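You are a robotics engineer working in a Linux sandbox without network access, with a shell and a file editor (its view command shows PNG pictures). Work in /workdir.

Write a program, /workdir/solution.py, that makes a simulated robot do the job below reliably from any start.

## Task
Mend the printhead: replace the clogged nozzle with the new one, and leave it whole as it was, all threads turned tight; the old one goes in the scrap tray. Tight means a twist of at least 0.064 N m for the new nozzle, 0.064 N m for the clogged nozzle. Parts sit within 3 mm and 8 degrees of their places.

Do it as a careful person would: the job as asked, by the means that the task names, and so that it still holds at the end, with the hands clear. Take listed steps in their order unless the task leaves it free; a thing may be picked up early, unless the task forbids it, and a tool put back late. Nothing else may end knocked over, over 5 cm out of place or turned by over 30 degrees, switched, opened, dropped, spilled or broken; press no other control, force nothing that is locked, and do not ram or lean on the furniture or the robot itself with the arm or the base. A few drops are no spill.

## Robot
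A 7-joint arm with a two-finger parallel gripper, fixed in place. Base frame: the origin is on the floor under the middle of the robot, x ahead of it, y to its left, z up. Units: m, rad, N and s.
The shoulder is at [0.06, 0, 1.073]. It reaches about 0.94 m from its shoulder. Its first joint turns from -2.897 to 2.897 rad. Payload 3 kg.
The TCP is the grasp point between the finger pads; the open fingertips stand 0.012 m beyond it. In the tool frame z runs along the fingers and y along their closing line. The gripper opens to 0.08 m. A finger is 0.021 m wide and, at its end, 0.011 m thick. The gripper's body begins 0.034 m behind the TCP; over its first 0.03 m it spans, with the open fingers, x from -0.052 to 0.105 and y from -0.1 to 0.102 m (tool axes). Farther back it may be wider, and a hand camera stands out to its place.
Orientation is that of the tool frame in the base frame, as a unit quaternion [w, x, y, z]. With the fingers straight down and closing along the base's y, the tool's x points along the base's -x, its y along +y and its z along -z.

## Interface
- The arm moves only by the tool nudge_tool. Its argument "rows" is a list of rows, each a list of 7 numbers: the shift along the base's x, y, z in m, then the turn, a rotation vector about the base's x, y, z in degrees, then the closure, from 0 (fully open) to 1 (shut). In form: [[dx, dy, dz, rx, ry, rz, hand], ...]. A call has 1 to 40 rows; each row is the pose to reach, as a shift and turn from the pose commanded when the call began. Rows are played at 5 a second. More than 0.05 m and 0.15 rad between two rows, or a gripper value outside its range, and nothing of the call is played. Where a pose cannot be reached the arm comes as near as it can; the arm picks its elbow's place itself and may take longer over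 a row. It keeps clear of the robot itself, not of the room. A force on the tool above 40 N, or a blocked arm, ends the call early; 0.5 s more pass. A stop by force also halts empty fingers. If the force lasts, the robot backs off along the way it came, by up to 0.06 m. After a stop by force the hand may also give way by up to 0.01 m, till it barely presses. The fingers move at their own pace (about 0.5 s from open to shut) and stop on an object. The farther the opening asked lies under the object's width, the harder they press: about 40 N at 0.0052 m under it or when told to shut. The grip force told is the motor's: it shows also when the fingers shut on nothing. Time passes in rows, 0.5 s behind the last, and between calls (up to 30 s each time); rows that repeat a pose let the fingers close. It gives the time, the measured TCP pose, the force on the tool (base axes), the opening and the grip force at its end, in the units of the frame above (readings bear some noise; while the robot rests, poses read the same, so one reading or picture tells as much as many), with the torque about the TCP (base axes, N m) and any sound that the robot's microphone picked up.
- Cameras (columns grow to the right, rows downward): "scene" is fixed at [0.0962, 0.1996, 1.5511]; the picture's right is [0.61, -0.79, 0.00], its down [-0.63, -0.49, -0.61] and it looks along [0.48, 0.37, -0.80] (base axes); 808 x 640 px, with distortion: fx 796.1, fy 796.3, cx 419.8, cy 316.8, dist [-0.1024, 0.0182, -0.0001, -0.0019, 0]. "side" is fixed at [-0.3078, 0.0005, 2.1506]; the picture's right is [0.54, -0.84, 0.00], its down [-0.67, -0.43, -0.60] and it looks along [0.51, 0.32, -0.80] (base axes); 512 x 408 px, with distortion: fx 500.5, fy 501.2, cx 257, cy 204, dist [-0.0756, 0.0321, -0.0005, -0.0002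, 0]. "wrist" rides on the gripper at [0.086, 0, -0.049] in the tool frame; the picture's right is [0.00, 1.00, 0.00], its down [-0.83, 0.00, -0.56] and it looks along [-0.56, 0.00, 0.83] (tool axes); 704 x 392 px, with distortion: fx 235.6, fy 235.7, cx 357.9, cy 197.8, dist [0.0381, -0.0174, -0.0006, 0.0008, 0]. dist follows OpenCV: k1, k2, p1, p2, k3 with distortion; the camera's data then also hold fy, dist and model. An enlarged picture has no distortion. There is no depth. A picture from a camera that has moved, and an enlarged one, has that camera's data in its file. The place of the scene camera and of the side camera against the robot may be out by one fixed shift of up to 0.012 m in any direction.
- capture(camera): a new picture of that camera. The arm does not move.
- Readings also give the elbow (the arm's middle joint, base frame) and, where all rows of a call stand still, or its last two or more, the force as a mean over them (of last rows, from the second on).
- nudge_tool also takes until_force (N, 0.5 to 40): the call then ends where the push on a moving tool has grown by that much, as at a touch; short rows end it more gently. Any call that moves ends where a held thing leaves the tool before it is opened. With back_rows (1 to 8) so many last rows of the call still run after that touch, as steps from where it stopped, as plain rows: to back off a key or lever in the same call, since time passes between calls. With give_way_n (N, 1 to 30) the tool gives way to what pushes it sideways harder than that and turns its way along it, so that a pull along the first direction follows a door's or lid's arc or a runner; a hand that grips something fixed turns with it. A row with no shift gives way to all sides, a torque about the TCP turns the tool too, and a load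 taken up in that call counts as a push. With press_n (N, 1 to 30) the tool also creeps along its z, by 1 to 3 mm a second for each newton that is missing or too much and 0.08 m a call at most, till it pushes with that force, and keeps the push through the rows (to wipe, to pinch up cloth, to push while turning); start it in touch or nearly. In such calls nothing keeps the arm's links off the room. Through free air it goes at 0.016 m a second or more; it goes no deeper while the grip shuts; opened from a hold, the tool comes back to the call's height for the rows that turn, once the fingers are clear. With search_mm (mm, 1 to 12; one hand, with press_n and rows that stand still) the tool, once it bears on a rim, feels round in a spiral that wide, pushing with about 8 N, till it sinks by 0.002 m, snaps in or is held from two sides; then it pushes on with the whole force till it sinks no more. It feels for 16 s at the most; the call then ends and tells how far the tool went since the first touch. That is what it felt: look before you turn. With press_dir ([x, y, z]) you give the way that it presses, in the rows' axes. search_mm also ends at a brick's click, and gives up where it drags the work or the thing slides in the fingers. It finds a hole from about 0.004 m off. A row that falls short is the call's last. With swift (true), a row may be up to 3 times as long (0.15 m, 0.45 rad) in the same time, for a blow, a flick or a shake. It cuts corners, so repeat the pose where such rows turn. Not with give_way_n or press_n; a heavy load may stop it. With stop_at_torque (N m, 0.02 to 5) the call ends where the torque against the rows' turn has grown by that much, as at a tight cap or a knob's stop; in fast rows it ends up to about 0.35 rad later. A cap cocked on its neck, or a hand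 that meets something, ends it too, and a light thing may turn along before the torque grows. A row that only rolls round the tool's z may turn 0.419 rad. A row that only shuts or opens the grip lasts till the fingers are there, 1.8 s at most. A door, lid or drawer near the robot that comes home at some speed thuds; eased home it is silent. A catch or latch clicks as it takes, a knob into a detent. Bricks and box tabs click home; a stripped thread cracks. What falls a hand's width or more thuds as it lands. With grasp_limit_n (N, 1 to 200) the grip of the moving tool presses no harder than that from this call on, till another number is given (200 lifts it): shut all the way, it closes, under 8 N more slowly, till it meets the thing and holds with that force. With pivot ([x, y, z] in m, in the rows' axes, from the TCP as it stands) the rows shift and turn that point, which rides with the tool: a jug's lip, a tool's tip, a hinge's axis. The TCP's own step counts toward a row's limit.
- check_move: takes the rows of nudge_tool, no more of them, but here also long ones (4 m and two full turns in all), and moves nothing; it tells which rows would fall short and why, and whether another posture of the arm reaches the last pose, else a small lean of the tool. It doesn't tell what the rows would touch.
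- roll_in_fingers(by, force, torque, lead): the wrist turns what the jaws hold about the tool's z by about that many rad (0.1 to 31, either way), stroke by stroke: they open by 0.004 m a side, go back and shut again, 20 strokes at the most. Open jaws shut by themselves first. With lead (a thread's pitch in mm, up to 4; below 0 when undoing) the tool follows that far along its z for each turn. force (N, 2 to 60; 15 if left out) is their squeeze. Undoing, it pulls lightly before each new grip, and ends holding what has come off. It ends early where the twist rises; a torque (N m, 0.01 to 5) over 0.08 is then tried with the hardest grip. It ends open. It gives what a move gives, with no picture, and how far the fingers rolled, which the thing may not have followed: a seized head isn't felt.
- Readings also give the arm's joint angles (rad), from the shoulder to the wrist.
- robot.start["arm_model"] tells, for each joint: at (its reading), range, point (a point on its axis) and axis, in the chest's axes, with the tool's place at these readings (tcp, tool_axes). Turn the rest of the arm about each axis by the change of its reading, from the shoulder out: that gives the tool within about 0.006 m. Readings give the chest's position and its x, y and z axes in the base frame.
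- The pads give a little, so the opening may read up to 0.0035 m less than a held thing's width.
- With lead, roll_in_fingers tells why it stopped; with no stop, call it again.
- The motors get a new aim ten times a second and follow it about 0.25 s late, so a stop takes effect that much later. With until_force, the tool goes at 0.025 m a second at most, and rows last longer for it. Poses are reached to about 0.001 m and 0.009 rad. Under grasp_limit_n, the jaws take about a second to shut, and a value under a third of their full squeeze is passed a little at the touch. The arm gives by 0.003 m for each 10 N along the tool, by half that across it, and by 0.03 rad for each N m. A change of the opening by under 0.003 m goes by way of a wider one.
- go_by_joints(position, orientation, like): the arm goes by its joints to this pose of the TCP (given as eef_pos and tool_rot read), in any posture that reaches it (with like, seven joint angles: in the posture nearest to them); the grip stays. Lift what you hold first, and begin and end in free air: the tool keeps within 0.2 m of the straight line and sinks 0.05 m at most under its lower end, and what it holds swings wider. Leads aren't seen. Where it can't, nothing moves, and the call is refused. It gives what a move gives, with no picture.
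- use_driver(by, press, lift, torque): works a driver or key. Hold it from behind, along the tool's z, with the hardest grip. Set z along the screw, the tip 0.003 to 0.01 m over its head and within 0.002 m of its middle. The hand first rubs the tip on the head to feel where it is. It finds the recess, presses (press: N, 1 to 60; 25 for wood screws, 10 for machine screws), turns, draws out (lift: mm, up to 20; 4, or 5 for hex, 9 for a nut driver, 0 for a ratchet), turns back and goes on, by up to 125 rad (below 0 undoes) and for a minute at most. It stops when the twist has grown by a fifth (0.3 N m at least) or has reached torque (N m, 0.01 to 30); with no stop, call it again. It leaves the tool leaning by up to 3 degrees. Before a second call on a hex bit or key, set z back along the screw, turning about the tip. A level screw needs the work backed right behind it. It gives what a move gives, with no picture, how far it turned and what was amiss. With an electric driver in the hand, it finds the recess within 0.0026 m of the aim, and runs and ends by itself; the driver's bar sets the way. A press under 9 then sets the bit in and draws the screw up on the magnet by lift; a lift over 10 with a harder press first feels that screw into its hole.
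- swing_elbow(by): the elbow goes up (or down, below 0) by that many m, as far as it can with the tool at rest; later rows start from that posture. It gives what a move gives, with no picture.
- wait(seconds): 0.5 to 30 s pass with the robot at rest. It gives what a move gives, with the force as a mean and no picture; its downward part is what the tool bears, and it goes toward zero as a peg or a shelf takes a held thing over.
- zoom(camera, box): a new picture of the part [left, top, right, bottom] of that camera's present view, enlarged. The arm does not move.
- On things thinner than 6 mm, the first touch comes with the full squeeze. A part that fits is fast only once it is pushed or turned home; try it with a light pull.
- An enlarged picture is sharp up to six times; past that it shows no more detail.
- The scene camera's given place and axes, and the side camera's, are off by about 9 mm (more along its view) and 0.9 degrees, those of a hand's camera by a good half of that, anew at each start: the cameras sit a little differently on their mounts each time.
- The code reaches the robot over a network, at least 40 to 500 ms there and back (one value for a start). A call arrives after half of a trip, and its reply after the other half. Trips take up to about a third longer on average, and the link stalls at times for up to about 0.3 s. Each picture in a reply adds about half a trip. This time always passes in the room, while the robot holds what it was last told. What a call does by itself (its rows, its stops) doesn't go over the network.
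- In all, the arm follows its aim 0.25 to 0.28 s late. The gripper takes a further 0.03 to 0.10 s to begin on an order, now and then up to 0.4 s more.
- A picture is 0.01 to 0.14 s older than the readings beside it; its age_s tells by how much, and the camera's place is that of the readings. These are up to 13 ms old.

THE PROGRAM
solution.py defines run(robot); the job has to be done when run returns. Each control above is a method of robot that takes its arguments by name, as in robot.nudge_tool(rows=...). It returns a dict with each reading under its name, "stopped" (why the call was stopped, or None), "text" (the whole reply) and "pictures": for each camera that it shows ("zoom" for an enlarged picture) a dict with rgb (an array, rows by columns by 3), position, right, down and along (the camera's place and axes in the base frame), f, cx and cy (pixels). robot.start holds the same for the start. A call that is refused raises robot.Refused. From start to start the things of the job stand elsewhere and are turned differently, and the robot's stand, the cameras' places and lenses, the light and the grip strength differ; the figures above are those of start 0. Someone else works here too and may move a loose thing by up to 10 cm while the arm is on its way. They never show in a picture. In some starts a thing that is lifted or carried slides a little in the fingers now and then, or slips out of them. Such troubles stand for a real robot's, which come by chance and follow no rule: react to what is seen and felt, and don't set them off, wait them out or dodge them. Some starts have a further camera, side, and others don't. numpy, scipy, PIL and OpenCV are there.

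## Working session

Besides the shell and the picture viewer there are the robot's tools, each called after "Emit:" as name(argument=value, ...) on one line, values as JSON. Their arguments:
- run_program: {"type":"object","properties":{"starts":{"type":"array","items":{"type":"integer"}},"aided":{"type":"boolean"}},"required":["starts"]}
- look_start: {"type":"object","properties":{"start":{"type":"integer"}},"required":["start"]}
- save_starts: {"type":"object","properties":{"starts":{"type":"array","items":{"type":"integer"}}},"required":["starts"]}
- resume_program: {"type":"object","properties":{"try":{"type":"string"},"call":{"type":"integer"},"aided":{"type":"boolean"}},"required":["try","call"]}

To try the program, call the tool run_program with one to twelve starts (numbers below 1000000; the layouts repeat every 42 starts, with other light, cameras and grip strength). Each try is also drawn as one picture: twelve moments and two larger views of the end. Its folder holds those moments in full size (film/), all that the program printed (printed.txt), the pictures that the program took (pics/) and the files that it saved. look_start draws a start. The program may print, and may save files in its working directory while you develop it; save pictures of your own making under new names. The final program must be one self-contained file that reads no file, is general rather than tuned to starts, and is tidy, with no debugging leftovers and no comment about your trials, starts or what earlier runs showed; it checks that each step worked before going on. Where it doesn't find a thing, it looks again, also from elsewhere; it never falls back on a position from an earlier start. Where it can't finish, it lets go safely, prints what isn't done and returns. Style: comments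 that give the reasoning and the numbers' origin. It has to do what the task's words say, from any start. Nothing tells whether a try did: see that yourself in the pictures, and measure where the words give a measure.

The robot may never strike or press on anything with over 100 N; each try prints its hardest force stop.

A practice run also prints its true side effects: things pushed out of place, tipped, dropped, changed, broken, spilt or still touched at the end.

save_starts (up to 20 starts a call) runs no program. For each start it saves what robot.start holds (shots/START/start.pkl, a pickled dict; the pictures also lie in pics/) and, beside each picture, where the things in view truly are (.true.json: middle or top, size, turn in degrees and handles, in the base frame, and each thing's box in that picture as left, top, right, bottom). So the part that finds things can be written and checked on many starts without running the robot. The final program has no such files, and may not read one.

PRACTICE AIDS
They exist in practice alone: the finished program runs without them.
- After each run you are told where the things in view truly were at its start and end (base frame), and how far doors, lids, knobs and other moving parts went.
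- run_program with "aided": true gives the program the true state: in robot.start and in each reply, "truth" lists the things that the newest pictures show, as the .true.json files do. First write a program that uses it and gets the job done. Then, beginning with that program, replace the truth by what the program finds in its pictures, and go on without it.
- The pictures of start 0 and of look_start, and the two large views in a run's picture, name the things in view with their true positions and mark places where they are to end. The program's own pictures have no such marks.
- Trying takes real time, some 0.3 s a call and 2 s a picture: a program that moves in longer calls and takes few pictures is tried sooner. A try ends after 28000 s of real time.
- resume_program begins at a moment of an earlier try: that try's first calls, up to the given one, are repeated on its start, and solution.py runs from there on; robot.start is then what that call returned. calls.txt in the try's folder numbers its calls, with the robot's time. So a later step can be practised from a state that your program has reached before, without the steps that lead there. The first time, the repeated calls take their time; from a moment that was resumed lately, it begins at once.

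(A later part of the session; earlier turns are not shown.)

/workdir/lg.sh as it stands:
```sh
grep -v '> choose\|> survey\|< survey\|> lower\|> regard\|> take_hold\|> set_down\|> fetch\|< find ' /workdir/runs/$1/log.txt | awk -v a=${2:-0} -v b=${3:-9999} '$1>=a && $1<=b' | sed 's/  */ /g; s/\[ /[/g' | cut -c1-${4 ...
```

Emit:
run_program(starts=[23,24,26,27,28,29], aided=true)

```text
start 23: the program ran to its end; ended at 495 s after 186 calls; force stops 0; side effects: none; picture: runs/024_start23/film.png
truly, at the start (base frame, m): new nozzle middle [0.17, 0.429, 0.76], turned 51.0 degrees; heater cover middle [0.28, 0.506, 0.818], turned 0.0 degrees; clogged nozzle middle [0.28, 0.506, 0.821], turned 0.0 degrees; scrap tray top [0.318, 0.614, 0.744], turned -85.0 degrees; ring finger tip middle [-0.086, 0.498, 0.852], turned to 0.0 degrees (shut 0.0, open 95.0); long finger link middle [-0.033, 0.474, 0.795], turned to 85.0 degrees (shut 0.0, open 95.0); ring finger link middle [-0.082, 0.498, 0.814], turned to 0.0 degrees (shut 0.0, open 95.0); index finger tip middle [-0.159, 0.498, 0.85], turned to 0.0 degrees (shut 0.0, open 95.0); long finger tip middle [-0.031, 0.449, 0.777], turned to 85.0 degrees (shut 0.0, open 95.0); thumb tip middle [-0.125, 0.498, 0.82], turned to 0.0 degrees (shut 0.0, open 95.0); printed long finger middle [-0.033, 0.497, 0.78], turned 0.0 degrees; printed ring finger middle [-0.079, 0.498, 0.78], turned 0.0 degrees; index finger link middle [-0.167, 0.498, 0.814], turned to 0.0 degrees (shut 0.0, open 95.0); printed thumb middle [-0.125, 0.498, 0.78], turned 0.0 degrees; printed index finger middle [-0.171, 0.498, 0.78], turned 0.0 degrees; finger holder middle [-0.125, 0.506, 0.758], turned 0.0 degrees
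truly, at the end (base frame, m): new nozzle middle [0.28, 0.506, 0.821], turned 38.0 degrees; heater cover middle [0.28, 0.506, 0.818], turned 0.0 degrees; clogged nozzle middle [0.316, 0.629, 0.752], turned 19.0 degrees; scrap tray top [0.319, 0.614, 0.744], turned -85.0 degrees; nozzle block middle [0.152, 0.497, 0.753], turned 15.0 degrees; long finger link middle [-0.033, 0.474, 0.795], turned to 85.0 degrees (shut 0.0, open 95.0); long finger tip middle [-0.031, 0.449, 0.777], turned to 85.0 degrees (shut 0.0, open 95.0); ring finger tip middle [-0.086, 0.498, 0.852], turned to 0.0 degrees (shut 0.0, open 95.0); printed long finger middle [-0.033, 0.497, 0.78], turned 0.0 degrees; ring finger link middle [-0.082, 0.498, 0.814], turned to 0.0 degrees (shut 0.0, open 95.0); scrap tray middle [0.319, 0.614, 0.751], turned -85.0 degrees; printed ring finger middle [-0.079, 0.498, 0.78], turned 0.0 degrees; thumb tip middle [-0.125, 0.498, 0.82], turned to 0.0 degrees (shut 0.0, open 95.0); index finger tip middle [-0.159, 0.498, 0.85], turned to 0.0 degrees (shut 0.0, open 95.0)
truly, parts that move: ring finger tip turns from 0 (shut) to 95 (open) degrees: 0 at the start, 0 to 0 on the way, 0 at the end; long finger link turns from 0 (shut) to 95 (open) degrees: 85 at the start, 85 to 85 on the way, 85 at the end; ring finger link turns from 0 (shut) to 95 (open) degrees: 0 at the start, 0 to 0 on the way, 0 at the end; index finger tip turns from 0 (shut) to 95 (open) degrees: 0 at the start, 0 to 0 on the way, 0 at the end; long finger tip turns from 0 (shut) to 95 (open) degrees: 85 at the start, 85 to 85 on the way, 85 at the end; thumb tip turns from 0 (shut) to 95 (open) degrees: 0 at the start, 0 to 0 on the way, 0 at the end; index finger link turns from 0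 (shut) to 95 (open) degrees: 0 at the start, 0 to 0 on the way, 0 at the end
The printhead is mended.

start 24: the program ran to its end; ended at 473 s after 184 calls; force stops 0; side effects: none; picture: runs/024_start24/film.png
truly, at the start (base frame, m): new nozzle middle [0.4, 0.512, 0.76], turned -166.0 degrees; heater cover middle [0.53, 0.506, 0.818], turned 0.0 degrees; clogged nozzle middle [0.53, 0.506, 0.821], turned 0.0 degrees; scrap tray top [0.392, 0.64, 0.744], turned 9.0 degrees; index finger tip middle [0.091, 0.498, 0.85], turned to 0.0 degrees (shut 0.0, open 95.0); ring finger tip middle [0.164, 0.498, 0.852], turned to 0.0 degrees (shut 0.0, open 95.0); index finger link middle [0.083, 0.498, 0.814], turned to 0.0 degrees (shut 0.0, open 95.0); thumb tip middle [0.125, 0.498, 0.82], turned to 0.0 degrees (shut 0.0, open 95.0); little finger link middle [0.033, 0.48, 0.795], turned to 85.0 degrees (shut 0.0, open 95.0); ring finger link middle [0.169, 0.498, 0.814], turned to 0.0 degrees (shut 0.0, open 95.0); printed little finger middle [0.033, 0.497, 0.78], turned 0.0 degrees; printed index finger middle [0.079, 0.498, 0.78], turned 0.0 degrees; little finger tip middle [0.035, 0.461, 0.782], turned to 85.0 degrees (shut 0.0, open 95.0); printed thumb middle [0.125, 0.498, 0.78], turned 0.0 degrees; printed ring finger middle [0.171, 0.498, 0.78], turned 0.0 degrees; finger holder middle [0.125, 0.506, 0.758], turned 0.0 degrees
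truly, at the end (base frame, m): new nozzle middle [0.53, 0.506, 0.821], turned -135.0 degrees; heater cover middle [0.53, 0.506, 0.818], turned -1.0 degrees; clogged nozzle middle [0.402, 0.66, 0.752], turned 159.0 degrees; scrap tray top [0.393, 0.641, 0.744], turned 9.0 degrees; nozzle block middle [0.398, 0.431, 0.753], turned 0.0 degrees; long finger link middle [0.217, 0.474, 0.795], turned to 85.0 degrees (shut 0.0, open 95.0); ring finger tip middle [0.164, 0.498, 0.852], turned to 0.0 degrees (shut 0.0, open 95.0); long finger tip middle [0.219, 0.449, 0.777], turned to 85.0 degrees (shut 0.0, open 95.0); printed long finger middle [0.217, 0.497, 0.78], turned 0.0 degrees; ring finger link middle [0.169, 0.498, 0.814], turned to 0.0 degrees (shut 0.0, open 95.0); printed ring finger middle [0.171, 0.498, 0.78], turned 0.0 degrees; thumb tip middle [0.125, 0.498, 0.82], turned to 0.0 degrees (shut 0.0, open 95.0); scrap tray middle [0.393, 0.641, 0.751], turned 9.0 degrees; index finger tip middle [0.091, 0.498, 0.85], turned to 0.0 degrees (shut 0.0, open 95.0); printed thumb middle [0.125, 0.498, 0.78], turned 0.0 degrees; index finger link middle [0.083, 0.498, 0.814], turned to 0.0 degrees (shut 0.0, open 95.0)
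truly, parts that move: index finger tip turns from 0 (shut) to 95 (open) degrees: 0 at the start, 0 to 0 on the way, 0 at the end; ring finger tip turns from 0 (shut) to 95 (open) degrees: 0 at the start, 0 to 0 on the way, 0 at the end; index finger link turns from 0 (shut) to 95 (open) degrees: 0 at the start, 0 to 0 on the way, 0 at the end; thumb tip turns from 0 (shut) to 95 (open) degrees: 0 at the start, 0 to 0 on the way, 0 at the end; little finger link turns from 0 (shut) to 95 (open) degrees: 85 at the start, 85 to 85 on the way, 85 at the end; ring finger link turns from 0 (shut) to 95 (open) degrees: 0 at the start, 0 to 0 on the way, 0 at the end; little finger tip turns from 0 (shut) to 95 (open) degrees: 85 at the start, 85 to 85 on the way, 85 at the end; long finger link turns from 0 (shut) to 95 (open) degrees: 85 at the start, 85 to 85 on the way, 85 at the end
The printhead is mended.

start 26: the program ran to its end; ended at 521 s after 207 calls; force stops 0; side effects: none; picture: runs/024_start26/film.png
truly, at the start (base frame, m): new nozzle middle [0.617, 0.421, 0.76], turned -66.0 degrees; heater cover middle [0.58, 0.506, 0.818], turned 0.0 degrees; clogged nozzle middle [0.58, 0.506, 0.821], turned 0.0 degrees; scrap tray top [0.432, 0.568, 0.744], turned 22.0 degrees; ring finger tip middle [0.214, 0.498, 0.852], turned to 0.0 degrees (shut 0.0, open 95.0); index finger tip middle [0.141, 0.498, 0.85], turned to 0.0 degrees (shut 0.0, open 95.0); ring finger link middle [0.219, 0.498, 0.814], turned to 0.0 degrees (shut 0.0, open 95.0); thumb tip middle [0.175, 0.498, 0.82], turned to 0.0 degrees (shut 0.0, open 95.0); long finger link middle [0.267, 0.474, 0.795], turned to 85.0 degrees (shut 0.0, open 95.0); long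 finger tip middle [0.269, 0.449, 0.777], turned to 85.0 degrees (shut 0.0, open 95.0); index finger link middle [0.133, 0.498, 0.814], turned to 0.0 degrees (shut 0.0, open 95.0); printed ring finger middle [0.221, 0.498, 0.78], turned 0.0 degrees; printed long finger middle [0.267, 0.497, 0.78], turned 0.0 degrees; printed thumb middle [0.175, 0.498, 0.78], turned 0.0 degrees; printed index finger middle [0.129, 0.498, 0.78], turned 0.0 degrees; little finger link middle [0.083, 0.48, 0.795], turned to 85.0 degrees (shut 0.0, open 95.0)
truly, at the end (base frame, m): new nozzle middle [0.58, 0.506, 0.821], turned -126.0 degrees; heater cover middle [0.58, 0.506, 0.818], turned -6.0 degrees; clogged nozzle middle [0.432, 0.569, 0.752], turned 53.0 degrees; scrap tray top [0.431, 0.569, 0.744], turned 22.0 degrees; nozzle block middle [0.463, 0.446, 0.753], turned 15.0 degrees; long finger link middle [0.267, 0.474, 0.795], turned to 85.0 degrees (shut 0.0, open 95.0); ring finger tip middle [0.214, 0.498, 0.852], turned to 0.0 degrees (shut 0.0, open 95.0); long finger tip middle [0.269, 0.449, 0.777], turned to 85.0 degrees (shut 0.0, open 95.0); printed long finger middle [0.267, 0.497, 0.78], turned 0.0 degrees; scrap tray middle [0.431, 0.569, 0.751], turned 22.0 degrees; ring finger link middle [0.219, 0.498, 0.814], turned to 0.0 degrees (shut 0.0, open 95.0); printed ring finger middle [0.221, 0.498, 0.78], turned 0.0 degrees; thumb tip middle [0.175, 0.498, 0.82], turned to 0.0 degrees (shut 0.0, open 95.0); index finger tip middle [0.141, 0.498, 0.85], turned to 0.0 degrees (shut 0.0, open 95.0); printed thumb middle [0.175, 0.498, 0.78], turned 0.0 degrees; index finger link middle [0.133, 0.498, 0.814], turned to 0.0 degrees (shut 0.0, open 95.0)
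truly, parts that move: ring finger tip turns from 0 (shut) to 95 (open) degrees: 0 at the start, 0 to 0 on the way, 0 at the end; index finger tip turns from 0 (shut) to 95 (open) degrees: 0 at the start, 0 to 0 on the way, 0 at the end; ring finger link turns from 0 (shut) to 95 (open) degrees: 0 at the start, 0 to 0 on the way, 0 at the end; thumb tip turns from 0 (shut) to 95 (open) degrees: 0 at the start, 0 to 0 on the way, 0 at the end; long finger link turns from 0 (shut) to 95 (open) degrees: 85 at the start, 85 to 85 on the way, 85 at the end; long finger tip turns from 0 (shut) to 95 (open) degrees: 85 at the start, 85 to 85 on the way, 85 at the end; index finger link turns from 0 (shut) to 95 (open) degrees: 0 at the start, 0 to 0 on the way, 0 at the end; little finger link turns from 0 (shut) to 95 (open) degrees: 85 at the start, 85 to 85 on the way, 85 at the end
Trying again: the cover is no longer where it was seen.
The printhead is mended.

start 27: the program ran to its end; ended at 498 s after 202 calls; force stops 0; side effects: none; picture: runs/024_start27/film.png
truly, at the start (base frame, m): new nozzle middle [0.425, 0.507, 0.76], turned -169.0 degrees; heater cover middle [0.48, 0.606, 0.818], turned 0.0 degrees; clogged nozzle middle [0.48, 0.606, 0.821], turned 0.0 degrees; scrap tray top [0.294, 0.684, 0.744], turned -16.0 degrees; desk lamp middle [0.68, -0.19, 1.128], turned -70.0 degrees
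truly, at the end (base frame, m): new nozzle middle [0.48, 0.606, 0.821], turned -166.0 degrees; heater cover middle [0.48, 0.606, 0.818], turned 0.0 degrees; clogged nozzle middle [0.288, 0.679, 0.752], turned 162.0 degrees; scrap tray top [0.294, 0.684, 0.744], turned -16.0 degrees; nozzle block middle [0.371, 0.582, 0.753], turned 13.0 degrees; long finger link middle [0.167, 0.574, 0.795], turned to 85.0 degrees (shut 0.0, open 95.0); long finger tip middle [0.169, 0.549, 0.777], turned to 85.0 degrees (shut 0.0, open 95.0); ring finger tip middle [0.114, 0.598, 0.852], turned to 0.0 degrees (shut 0.0, open 95.0); printed long finger middle [0.167, 0.597, 0.78], turned 0.0 degrees; ring finger link middle [0.118, 0.598, 0.814], turned to 0.0 degrees (shut 0.0, open 95.0); scrap tray middle [0.294, 0.684, 0.751], turned -16.0 degrees; printed ring finger middle [0.121, 0.598, 0.78], turned 0.0 degrees; thumb tip middle [0.075, 0.598, 0.82], turned to 0.0 degrees (shut 0.0, open 95.0); index finger tip middle [0.041, 0.598, 0.85], turned to 0.0 degrees (shut 0.0, open 95.0); printed thumb middle [0.075, 0.598, 0.78], turned 0.0 degrees; index finger link middle [0.033, 0.598, 0.814], turned to 0.0 degrees (shut 0.0, open 95.0)
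truly, parts that move: long finger link turns from 0 (shut) to 95 (open) degrees: 85 at the start, 85 to 85 on the way, 85 at the end; ring finger tip turns from 0 (shut) to 95 (open) degrees: 0 at the start, 0 to 0 on the way, 0 at the end; long finger tip turns from 0 (shut) to 95 (open) degrees: 85 at the start, 85 to 85 on the way, 85 at the end; ring finger link turns from 0 (shut) to 95 (open) degrees: 0 at the start, 0 to 0 on the way, 0 at the end; thumb tip turns from 0 (shut) to 95 (open) degrees: 0 at the start, 0 to 0 on the way, 0 at the end; index finger tip turns from 0 (shut) to 95 (open) degrees: 0 at the start, 0 to 0 on the way, 0 at the end; index finger link turns from 0 (shut) to 95 (open) degrees: 0 at the start, 0 to 0 on the way, 0 at the end
The printhead is mended.

start 28: the program ran to its end; ended at 481 s after 181 calls; force stops 0; side effects: none; picture: runs/024_start28/film.png
truly, at the start (base frame, m): new nozzle middle [0.452, 0.387, 0.76], turned 53.0 degrees; heater cover middle [0.63, 0.456, 0.818], turned 0.0 degrees; clogged nozzle middle [0.63, 0.456, 0.821], turned 0.0 degrees; scrap tray top [0.518, 0.554, 0.744], turned -129.0 degrees; index finger tip middle [0.191, 0.448, 0.85], turned to 0.0 degrees (shut 0.0, open 95.0); ring finger tip middle [0.264, 0.448, 0.852], turned to 0.0 degrees (shut 0.0, open 95.0); thumb tip middle [0.225, 0.448, 0.82], turned to 0.0 degrees (shut 0.0, open 95.0); index finger link middle [0.183, 0.448, 0.814], turned to 0.0 degrees (shut 0.0, open 95.0); ring finger link middle [0.269, 0.448, 0.814], turned to 0.0 degrees (shut 0.0, open 95.0); little finger link middle [0.133, 0.43, 0.795], turned to 85.0 degrees (shut 0.0, open 95.0); printed thumb middle [0.225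, 0.448, 0.78], turned 0.0 degrees; printed index finger middle [0.179, 0.448, 0.78], turned 0.0 degrees; printed ring finger middle [0.271, 0.448, 0.78], turned 0.0 degrees; long finger link middle [0.317, 0.424, 0.795], turned to 85.0 degrees (shut 0.0, open 95.0); printed little finger middle [0.133, 0.447, 0.78], turned 0.0 degrees; little finger tip middle [0.135, 0.411, 0.782], turned to 85.0 degrees (shut 0.0, open 95.0)
truly, at the end (base frame, m): new nozzle middle [0.63, 0.456, 0.821], turned 128.0 degrees; heater cover middle [0.63, 0.456, 0.818], turned 0.0 degrees; clogged nozzle middle [0.519, 0.553, 0.752], turned -145.0 degrees; scrap tray top [0.518, 0.554, 0.744], turned -129.0 degrees; nozzle block middle [0.537, 0.403, 0.753], turned -32.0 degrees; long finger link middle [0.317, 0.424, 0.795], turned to 85.0 degrees (shut 0.0, open 95.0); ring finger tip middle [0.264, 0.448, 0.852], turned to 0.0 degrees (shut 0.0, open 95.0); long finger tip middle [0.319, 0.399, 0.777], turned to 85.0 degrees (shut 0.0, open 95.0); printed long finger middle [0.317, 0.447, 0.78], turned 0.0 degrees; ring finger link middle [0.269, 0.448, 0.814], turned to 0.0 degrees (shut 0.0, open 95.0); scrap tray middle [0.518, 0.554, 0.751], turned -129.0 degrees; printed ring finger middle [0.271, 0.448, 0.78], turned 0.0 degrees; thumb tip middle [0.225, 0.448, 0.82], turned to 0.0 degrees (shut 0.0, open 95.0); index finger tip middle [0.191, 0.448, 0.85], turned to 0.0 degrees (shut 0.0, open 95.0); printed thumb middle [0.225, 0.448, 0.78], turned 0.0 degrees; index finger link middle [0.183, 0.448, 0.814], turned to 0.0 degrees (shut 0.0, open 95.0)
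truly, parts that move: index finger tip turns from 0 (shut) to 95 (open) degrees: 0 at the start, 0 to 0 on the way, 0 at the end; ring finger tip turns from 0 (shut) to 95 (open) degrees: 0 at the start, 0 to 0 on the way, 0 at the end; thumb tip turns from 0 (shut) to 95 (open) degrees: 0 at the start, 0 to 0 on the way, 0 at the end; index finger link turns from 0 (shut) to 95 (open) degrees: 0 at the start, 0 to 0 on the way, 0 at the end; ring finger link turns from 0 (shut) to 95 (open) degrees: 0 at the start, 0 to 0 on the way, 0 at the end; little finger link turns from 0 (shut) to 95 (open) degrees: 85 at the start, 85 to 85 on the way, 85 at the end; long finger link turns from 0 (shut) to 95 (open) degrees: 85 at the start, 85 to 85 on the way, 85 at the end; little finger tip turns from 0 (shut) to 95 (open) degrees: 85 at the start, 85 to 85 on the way, 85 at the end
The printhead is mended.

start 29: the program ran to its end; ended at 470 s after 183 calls; force stops 1, the hardest at 40 N; side effects: none; picture: runs/024_start29/film.png
truly, at the start (base frame, m): new nozzle middle [0.638, 0.487, 0.76], turned -19.0 degrees; heater cover middle [0.63, 0.556, 0.818], turned 0.0 degrees; clogged nozzle middle [0.63, 0.556, 0.821], turned 0.0 degrees; scrap tray top [0.507, 0.603, 0.744], turned -14.0 degrees
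truly, at the end (base frame, m): new nozzle middle [0.63, 0.556, 0.821], turned -80.0 degrees; heater cover middle [0.63, 0.556, 0.818], turned 0.0 degrees; clogged nozzle middle [0.504, 0.601, 0.752], turned 135.0 degrees; scrap tray top [0.508, 0.604, 0.744], turned -14.0 degrees; nozzle block middle [0.55, 0.463, 0.753], turned 13.0 degrees; long finger link middle [0.317, 0.524, 0.795], turned to 85.0 degrees (shut 0.0, open 95.0); ring finger tip middle [0.264, 0.548, 0.852], turned to 0.0 degrees (shut 0.0, open 95.0); long finger tip middle [0.319, 0.499, 0.777], turned to 85.0 degrees (shut 0.0, open 95.0); scrap tray middle [0.508, 0.604, 0.751], turned -14.0 degrees; printed long finger middle [0.317, 0.547, 0.78], turned 0.0 degrees; ring finger link middle [0.268, 0.548, 0.814], turned to 0.0 degrees (shut 0.0, open 95.0); printed ring finger middle [0.271, 0.548, 0.78], turned 0.0 degrees; thumb tip middle [0.225, 0.548, 0.82], turned to 0.0 degrees (shut 0.0, open 95.0); index finger tip middle [0.191, 0.548, 0.85], turned to 0.0 degrees (shut 0.0, open 95.0); printed thumb middle [0.225, 0.548, 0.78], turned 0.0 degrees; finger holder middle [0.225, 0.556, 0.758], turned 0.0 degrees
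truly, parts that move: ring finger tip turns from 0 (shut) to 95 (open) degrees: 0 at the start, 0 to 0 on the way, 0 at the end; long finger link turns from 0 (shut) to 95 (open) degrees: 85 at the start, 85 to 85 on the way, 85 at the end; long finger tip turns from 0 (shut) to 95 (open) degrees: 85 at the start, 85 to 85 on the way, 85 at the end; ring finger link turns from 0 (shut) to 95 (open) degrees: 0 at the start, 0 to 0 on the way, 0 at the end; thumb tip turns from 0 (shut) to 95 (open) degrees: 0 at the start, 0 to 0 on the way, 0 at the end; index finger tip turns from 0 (shut) to 95 (open) degrees: 0 at the start, 0 to 0 on the way, 0 at the end; index finger link turns from 0 (shut) to 95 (open) degrees: 0 at the start, 0 to 0 on the way, 0 at the end; little finger tip turns from 0 (shut) to 95 (open) degrees: 85 at the start, 85 to 85 on the way, 85 at the end
The printhead is mended.
```

```bash
cd /workdir && grep " \. " runs/024_start29/log.txt | sed 's/  */ /g; s/\[ /[/g' | cut -c1-260; cat runs/024_start29/printed.txt; for r in 23 24 26 27 28 29; do grep "grasp" runs/024_start$r/log.txt | grep -v nudge | sed 's/  */ /g; s/\[ /[/g; s/-0\. /0. /g' | cut -d'w' -f1 | sed 's/ax\[[^]]*\]//g; s/grasp//g' | uniq -f2 | tr '\n' ';' ; echo; done
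```

```text
 28 52 . nudge {'until_force': 3.5} -> [0.6296, 0.5563, 0.8181] F [-0.2, 0.2, 0.7] op 0.0521 | 
 31 55 . nudge {'grasp_limit_n': 20} -> [0.6299, 0.5559, 0.8188] F [-1.3, -0.3, 2.0] op 0.0331 | 
 32 59 . nudge {} -> [0.6304, 0.5563, 0.8717] F [0.1, 0.1, -0.1] op 0.0331 pop | 
 37 66 . nudge {'until_force': 2.5} -> [0.4347, 0.468, 0.7604] F [-0.1, -1.5, 2.2] op 0.0331 | stopped in row 12: the force on the tool changed by as much 
 46 78 . nudge {'until_force': 3.5} -> [0.6311, 0.5552, 0.8347] F [-0.7, 0.2, -0.4] op 0.0335 | 
 50 145 . roll_ {'by': -18.84955592153876, 'force': 25, 'lead': -1.0} -> [0.6299, 0.5561, 0.838] F [0.7, -0.7, 0.3] op 0.0236 -16.057 6 | [0.536, 1.227, 0.534, 0.805, -0.543, 1.208, -3.32]
 51 162 . roll_ {'by': -18.84955592153876, 'force': 25, 'lead': -1.0} -> [0.63, 0.5557, 0.843] F [-0.3, -0.3, -1.3] op 0.0146 -3.142 2 | it has come off its thread and is still held [0.532, 1.213, 0.531, 0.815, -0.532, 1.21, -3.325]
 52 163 . nudge {'grasp_limit_n': 25} -> [0.63, 0.5557, 0.843] F [-0.4, 0.6, -0.2] op 0.0146 | 
 60 180 . nudge {'until_force': 2.5} -> [0.5098, 0.6061, 0.7753] F [-0.6, 0.1, 1.0] op 0.0146 | stopped in row 13: the force on the tool changed by as much 
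103 261 . nudge {'until_force': 3.5} -> [0.6374, 0.4861, 0.7714] F [0.7, 0.3, -0.4] op 0.0331 | 
107 266 . nudge {'grasp_limit_n': 25} -> [0.6375, 0.4858, 0.7711] F [0.1, -0.2, 0.0] op 0.0151 | 
116 277 . nudge {'press_n': 4, 'press_dir': [0, 0, -1], 'search_mm': 5} -> [0.6292, 0.5551, 0.835] F [-0.2, 0.0, -0.5] op 0.015 | stopped in row 3: the force on the tool passed its limit at 
130 297 . nudge {'until_force': 3.5} -> [0.6296, 0.5558, 0.837] F [0.1, 0.2, -0.1] op 0.0335 | 
134 348 . roll_ {'by': 12.566370614359172, 'force': 25, 'lead': 1.0, 'torque': 0.12} -> [0.6302, 0.556, 0.8359] F [0.1, 0.1, 0.4] op 0.0245 12.566 6 | [0.754, 1.197, 0.04, 0.757, -0.035, 1.201, 0.0]
135 384 . roll_ {'by': 12.566370614359172, 'force': 25, 'lead': 1.0, 'torque': 0.12} -> [0.6301, 0.5562, 0.8357] F [-0.4, -0.3, 0.0] op 0.0235 6.126 5 | the twist at the wrist rose to the torque asked for [0.686, 1.187, 0.19, 0.794, -0.187, 1.176, -0.761]
136 396 . roll_ {'by': 12.566370614359172, 'force': 25, 'lead': 1.0, 'torque': 0.12} -> [0.6302, 0.5564, 0.8357] F [0.5, 0.8, 0.0] op 0.0244 0.035 2 | the twist at the wrist rose to the torque asked for [0.695, 1.183, 0.169, 0.798, -0.166, 1.173, -0.616]
162 440 . nudge {'until_force': 3.5} -> [0.4346, 0.4671, 0.7606] F [-0.4, 0.1, 0.3] op 0.052 | 
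166 444 . nudge {'grasp_limit_n': 20} -> [0.4347, 0.4684, 0.7598] F [-0.7, -1.0, 0.6] op 0.0331 | 
175 457 . nudge {'press_n': 12, 'press_dir': [0, 0, -1], 'search_mm': 5} -> [0.6302, 0.5563, 0.818] F [-0.3, -0.6, 0.3] op 0.0331 snap | stopped in row 3: it sank and bears again, or is held from t 
The printhead is mended.
 32 58  P([0.1 0. 0.5] ) tilt 0.3 ; 53 178  P([0. 0. 8.] ) tilt -0.3 ;110 284  P([0.6 0. 3.6] ) tilt 0.3 ;169 470  P([-0.2 0. -1.1] ) tilt -0.2 ;
 31 56  P([-0.1 0. 0.1] ) tilt 0.1 ; 52 163  P([0. 0. 7.9] ) tilt -0.2 ;109 266  P([-0.3 0. 5.5] ) tilt 0.3 ;167 448  P([0.6 0. 0. ] ) tilt 0.1 ;
 32 57  P([-0.3 0. -0.5] ) tilt 0.1 ; 48 160  P([0.2 0. 7.9] ) tilt -0.7 ;106 272  P([-0.5 0. 5.4] ) tilt -0.2 ;190 493  P([0.7 0. 0.1] ) tilt -10.1 ;
 32 54  P([0.2 0. 0.4] ) tilt 0.0 ; 37 62  P([0.2 0. 0.4] ) tilt -0.0 ; 53 161  P([-0.1 0. 7.9] ) tilt 0.5 ;110 259  P([0.5 0. 5. ] ) tilt 0.0 ;115 263  P([0.5 0. 5. ] ) tilt -0.0 ;185 475  P([-0.1 0. 0.3] ) tilt 0.1 ;
 32 60  P([0.3 0. -0.7] ) tilt 0.1 ; 52 169  P([0. 0. 7.9] ) tilt 0.0 ;107 272  P([0.4 0. 4.9] ) tilt 0.2 ;164 454  P([0.3 0. 0.8] ) tilt -0.1 ;
 31 55  P([-0.1 0. 0.6] ) tilt 0.3 ; 52 163  P([0. 0. 8.] ) tilt 0.3 ; 55 167  P([-0.1 0. 14. ] ) tilt 0.3 ; 58 176  P([-2.1 0. 10.5] ) tilt 0.3 ;107 266  P([0.1 0. 4.7] ) tilt -19.7 ;166 444  P([0. 0. -0.3] ) tilt -0.3 ;
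```

```bash
cd /workdir && sed -n 110,118p runs/024_start29/calls.txt; sh lg.sh 024_start29 107 124 220; cat > solution.py <<'E'
def run(robot):
    r=robot.start; print(r['eef_pos'],r['tool_rot'])
    r=robot.nudge_tool(rows=[[0,0,0,0,0,0,1.0]]*3,press_n=4,press_dir=[0,0,-1],search_mm=5)
    print(r['text'])
E
```

```text
110 268.4 s check_move
111 271.3 s nudge_tool
112 271.4 s zoom
113 272.7 s nudge_tool
114 273.5 s nudge_tool
115 274.3 s nudge_tool
116 277.4 s nudge_tool
117 278.6 s nudge_tool
118 280.4 s nudge_tool
107 266 . nudge {'grasp_limit_n': 25} -> [0.6375, 0.4858, 0.7711] F [0.1, -0.2, 0.0] op 0.0151 | 
107 266 grasp P([0.1 -0. 4.7] ax[-0.337 0.001 -0.941]) tilt -19.7 world P([637.1 487.2 766.6] ax[0. 0. 1.]) ([0.637, 0.487, 0.761], 'tilt', 1, 'yaw', -20.0)
108 268 ~ new nozzle [0.637, 0.487, 0.761] -> [0.637, 0.487, 0.81] tilt 1
109 268 grasp P([0.1 -0. 4.7] ax[-0.337 0.001 -0.941]) tilt -19.7 world P([636.7 487.1 816.5] ax[0. 0. 1.]) ([0.637, 0.487, 0.811], 'tilt', 1, 'yaw', -20.0)
109 268 > mount
110 268 < choose ([628.9 554.9 832.7], z[0.24 0.24 -0.94]x[-0.67 -0.66 -0.34])
111 271 ~ new nozzle [0.638, 0.487, 0.811] -> [0.63, 0.556, 0.864] tilt 1
112 271 grasp P([0.1 -0. 4.7] ax[-0.337 0.001 -0.941]) tilt -19.7 world P([630.2 556.2 870.2] ax[-0.005 -0.004 1. ]) ([0.63, 0.556, 0.865], 'tilt', 1, 'yaw', -79.0)
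113 273 ~ new nozzle [0.63, 0.556, 0.865] -> [0.629, 0.555, 0.843] tilt 1
116 277 ~ new nozzle [0.63, 0.557, 0.843] -> [0.63, 0.556, 0.824] tilt 0
116 277 . nudge {'press_n': 4, 'press_dir': [0, 0, -1], 'search_mm': 5} -> [0.6292, 0.5551, 0.835] F [-0.2, 0.0, -0.5] op 0.015 | stopped in row 3: the force on the tool passed its limit at 
118 280 < fit_new False
118 280 > fit_new
118 280 > locate new nozzle
123 287 fit new nozzle 2 P([630.1 555.9 829.7] ax[0.019 0.004 1. ]) 0.91
123 287 < locate P([630.1 555.9 829.7] ax[0.019 0.004 1. ])
123 287 truth ([0.63, 0.556, 0.824], 'tilt', 0, 'yaw', -80.0)
123 287 > tighten 0.0035
123 287 > reach_over new nozzle 0.0105
124 287 < choose ([630. 555.9 836.7], z[0. 0. -1.]x[-0.72 -0.7 0. ])
```

Emit:
resume_program(try="024_start29", call=115)

```text
start 29: the program ran to its end; ended at 278 s after 1 calls; force stops 0; side effects: wh nozzle new is still touched; picture: runs/025_start29/film.png
truly, at the start (base frame, m): new nozzle middle [0.638, 0.487, 0.76], turned -19.0 degrees; heater cover middle [0.63, 0.556, 0.818], turned 0.0 degrees; clogged nozzle middle [0.63, 0.556, 0.821], turned 0.0 degrees; scrap tray top [0.507, 0.603, 0.744], turned -14.0 degrees
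truly, at the end (base frame, m): new nozzle middle [0.63, 0.556, 0.827], turned -79.0 degrees; heater cover middle [0.434, 0.469, 0.76], turned -24.0 degrees; clogged nozzle middle [0.505, 0.602, 0.752], turned 136.0 degrees; scrap tray top [0.507, 0.604, 0.744], turned -14.0 degrees; nozzle block middle [0.55, 0.463, 0.753], turned 13.0 degrees; scrap tray middle [0.507, 0.604, 0.751], turned -14.0 degrees; leaflet middle [0.722, 0.833, 0.873], turned 8.0 degrees; printed long finger middle [0.317, 0.547, 0.78], turned 0.0 degrees; long finger link middle [0.317, 0.524, 0.795], turned to 85.0 degrees (shut 0.0, open 95.0); long finger tip middle [0.319, 0.499, 0.777], turned to 85.0 degrees (shut 0.0, open 95.0); ring finger link middle [0.268, 0.548, 0.814], turned to 0.0 degrees (shut 0.0, open 95.0); ring finger tip middle [0.264, 0.548, 0.852], turned to 0.0 degrees (shut 0.0, open 95.0); thumb tip middle [0.225, 0.548, 0.82], turned to 0.0 degrees (shut 0.0, open 95.0); printed thumb middle [0.225, 0.548, 0.78], turned 0.0 degrees; finger holder middle [0.225, 0.556, 0.758], turned 0.0 degrees; index finger tip middle [0.191, 0.548, 0.85], turned to 0.0 degrees (shut 0.0, open 95.0)
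truly, parts that move: ring finger tip turns from 0 (shut) to 95 (open) degrees: 0 at the start, 0 to 0 on the way, 0 at the end; long finger link turns from 0 (shut) to 95 (open) degrees: 85 at the start, 85 to 85 on the way, 85 at the end; long finger tip turns from 0 (shut) to 95 (open) degrees: 85 at the start, 85 to 85 on the way, 85 at the end; ring finger link turns from 0 (shut) to 95 (open) degrees: 0 at the start, 0 to 0 on the way, 0 at the end; thumb tip turns from 0 (shut) to 95 (open) degrees: 0 at the start, 0 to 0 on the way, 0 at the end; index finger tip turns from 0 (shut) to 95 (open) degrees: 0 at the start, 0 to 0 on the way, 0 at the end
[0.6293, 0.5568, 0.8517] [0.161, -0.38, 0.908, 0.068]
clock: 278.2
eef_pos: [0.6294, 0.5565, 0.8349]
tool_rot: [0.161, -0.381, 0.908, 0.065]
contact_force: [0.6, 0.0, -0.7]
mean force: [0.22, -0.74, 1.27]
moment: [0.01, -0.03, 0.02]
opening: 0.0148
grip_force: 23.8
joint angles: [0.976, 0.955, -0.257, 1.363, 0.375, 0.517, -0.23]
elbow: [0.2475, 0.2372, 1.1907]
joints allow a turn about the tool's z of: [2.618, -4.014]
the tool went since the first touch: [-0.0001, 0.0, -0.0117]
chest position: [-0.0001, -0.0001, 1.073]
chest axes: [[1.0, 0.0, 0.0], [0.0, 1.0, 0.0], [0.0, 0.0, 1.0]]
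stopped in row 3: it sank and bears again, or is held from two sides; the commanded pose is now the measured one
```

```bash
cd /workdir && cat > solution.py <<'E'
def run(robot):
    r=robot.start; print(r['eef_pos'],r['tool_rot'])
    for k in range(3):
        r=robot.nudge_tool(rows=[[0,0,-0.003*(i+1),0,0,0,1.0] for i in range(8)],until_force=3)
        print(r['clock'],r['eef_pos'],r['contact_force'],r['moment'],r['stopped'])
    r=robot.nudge_tool(rows=[[0,0,0,0,0,0,1.0]]*5,press_n=4,press_dir=[0,0,-1])
    print(r['clock'],r['eef_pos'],r['contact_force'],r.get('mean force'),r['stopped'])
E
grep -h "search_mm" runs/02[1-4]*/log.txt | grep "'press_n': 4" | sed 's/.*->//' | cut -c1-120
```

```text
 [0.2796, 0.5055, 0.8345] F [-0.1, 0.1, 0.2] op 0.015    | stopped in row 3: it sank and bears again, or is held from t 
 [0.8028, 0.1272, 0.8355] F [0.2, -0.3, 1.5] op 0.0144    | stopped in row 3: it sank and bears again, or is held from t
 [0.5801, 0.5057, 0.8357] F [-0.7, 0.9, 0.2] op 0.0144    | stopped in row 3: it sank and bears again, or is held from t
 [0.4303, 0.5563, 0.8348] F [0.1, -0.1, 0.3] op 0.0148    | stopped in row 3: it sank and bears again, or is held from t
 [0.5801, 0.5559, 0.835] F [-0.2, 0.0, -0.1] op 0.0146    | stopped in row 3: it sank and bears again, or is held from t
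 [0.5795, 0.5555, 0.8184] F [-0.1, -0.6, 0.8] op 0.0319   snap | stopped in row 3: it sank and bears again, or is held f
 [0.5298, 0.4554, 0.8348] F [0.0, 0.5, -0.5] op 0.0145    | stopped in row 3: it sank and bears again, or is held from t
 [0.4299, 0.506, 0.8347] F [-0.9, 0.1, 0.0] op 0.0146    | stopped in row 3: it sank and bears again, or is held from t 
 [0.53, 0.5054, 0.8351] F [-0.1, 0.2, 0.6] op 0.0146    | stopped in row 3: it sank and bears again, or is held from t 
 [0.4305, 0.6067, 0.8345] F [-0.6, -0.2, -0.6] op 0.0147    | stopped in row 3: it sank and bears again, or is held from
 [0.4803, 0.6063, 0.835] F [0.0, -0.1, -0.2] op 0.0145    | stopped in row 3: it sank and bears again, or is held from t
 [0.7329, -0.0171, 0.8341] F [0.6, 1.2, 0.0] op 0.0147    | stopped in row 3: it sank and bears again, or is held from t
 [0.5308, 0.5564, 0.8448] F [-0.4, -0.1, -0.1] op 0.0146    | stopped in row 3: it sank and bears again, or is held from
 [0.43, 0.5559, 0.8346] F [-0.4, -0.2, -0.5] op 0.0145    | stopped in row 3: it sank and bears again, or is held from t
 [0.578, 0.5045, 0.835] F [-0.8, 0.5, -0.8] op 0.0146    | stopped in row 3: it sank and bears again, or is held from t 
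 [0.2803, 0.5063, 0.8338] F [1.2, -0.5, 0.4] op 0.0147    | stopped in row 3: it sank and bears again, or is held from t
 [0.53, 0.5057, 0.8344] F [-0.6, 0.7, 0.9] op 0.0149    | stopped in row 3: it sank and bears again, or is held from t 
 [0.5795, 0.5053, 0.8353] F [-0.4, 0.3, -0.4] op 0.0145    | stopped in row 3: it sank and bears again, or is held from 
 [0.5809, 0.5057, 0.8183] F [-0.7, -0.1, 0.6] op 0.0336   snap | stopped in row 3: it sank and bears again, or is held f
 [0.4801, 0.6061, 0.8341] F [0.4, -0.2, 0.3] op 0.0151    | stopped in row 3: it sank and bears again, or is held from t
 [0.6306, 0.4561, 0.834] F [0.5, -0.3, -1.0] op 0.0149    | stopped in row 3: it sank and bears again, or is held from t
 [0.6292, 0.5551, 0.835] F [-0.2, 0.0, -0.5] op 0.015    | stopped in row 3: the force on the tool passed its limit at  
```

Emit:
resume_program(try="024_start29", call=115)

```text
start 29: the program ran to its end; ended at 280 s after 4 calls; force stops 0; side effects: wh nozzle new is still touched; picture: runs/026_start29/film.png
truly, at the start (base frame, m): new nozzle middle [0.638, 0.487, 0.76], turned -19.0 degrees; heater cover middle [0.63, 0.556, 0.818], turned 0.0 degrees; clogged nozzle middle [0.63, 0.556, 0.821], turned 0.0 degrees; scrap tray top [0.507, 0.603, 0.744], turned -14.0 degrees
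truly, at the end (base frame, m): new nozzle middle [0.63, 0.556, 0.827], turned -79.0 degrees; heater cover middle [0.434, 0.469, 0.76], turned -24.0 degrees; clogged nozzle middle [0.505, 0.602, 0.752], turned 136.0 degrees; scrap tray top [0.507, 0.604, 0.744], turned -14.0 degrees; nozzle block middle [0.55, 0.463, 0.753], turned 13.0 degrees; scrap tray middle [0.507, 0.604, 0.751], turned -14.0 degrees; leaflet middle [0.722, 0.833, 0.873], turned 8.0 degrees; printed long finger middle [0.317, 0.547, 0.78], turned 0.0 degrees; long finger link middle [0.317, 0.524, 0.795], turned to 85.0 degrees (shut 0.0, open 95.0); long finger tip middle [0.319, 0.499, 0.777], turned to 85.0 degrees (shut 0.0, open 95.0); ring finger link middle [0.268, 0.548, 0.814], turned to 0.0 degrees (shut 0.0, open 95.0); printed ring finger middle [0.271, 0.548, 0.78], turned 0.0 degrees; ring finger tip middle [0.264, 0.548, 0.852], turned to 0.0 degrees (shut 0.0, open 95.0); thumb tip middle [0.225, 0.548, 0.82], turned to 0.0 degrees (shut 0.0, open 95.0); printed thumb middle [0.225, 0.548, 0.78], turned 0.0 degrees; finger holder middle [0.225, 0.556, 0.758], turned 0.0 degrees
truly, parts that move: long finger link turns from 0 (shut) to 95 (open) degrees: 85 at the start, 85 to 85 on the way, 85 at the end; long finger tip turns from 0 (shut) to 95 (open) degrees: 85 at the start, 85 to 85 on the way, 85 at the end; ring finger link turns from 0 (shut) to 95 (open) degrees: 0 at the start, 0 to 0 on the way, 0 at the end; ring finger tip turns from 0 (shut) to 95 (open) degrees: 0 at the start, 0 to 0 on the way, 0 at the end; thumb tip turns from 0 (shut) to 95 (open) degrees: 0 at the start, 0 to 0 on the way, 0 at the end; index finger tip turns from 0 (shut) to 95 (open)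 degrees: 0 at the start, 0 to 0 on the way, 0 at the end
[0.6293, 0.5568, 0.8517] [0.161, -0.38, 0.908, 0.068]
275.6 [0.6296, 0.5567, 0.8468] [0.1, -1.4, 1.5] [0.0, 0.01, -0.03] stopped in row 4: the force on the tool changed by as much as was asked; the commanded pose now lies on the row's line, as far along as the tool got
277.4 [0.6296, 0.5565, 0.8351] [0.5, -0.5, 0.9] [-0.02, 0.01, -0.01] stopped in row 6: the force on the tool changed by as much as was asked; the commanded pose now lies on the row's line, as far along as the tool got
278.4 [0.6296, 0.5565, 0.8351] [1.3, -1.2, -0.1] [-0.01, -0.02, 0.03] stopped in row 2: the force on the tool changed by as much as was asked; the commanded pose now lies on the row's line, as far along as the tool got
280.1 [0.6294, 0.5564, 0.8351] [2.4, -0.6, 3.0] [1.71, -1.47, 3.1] None
```

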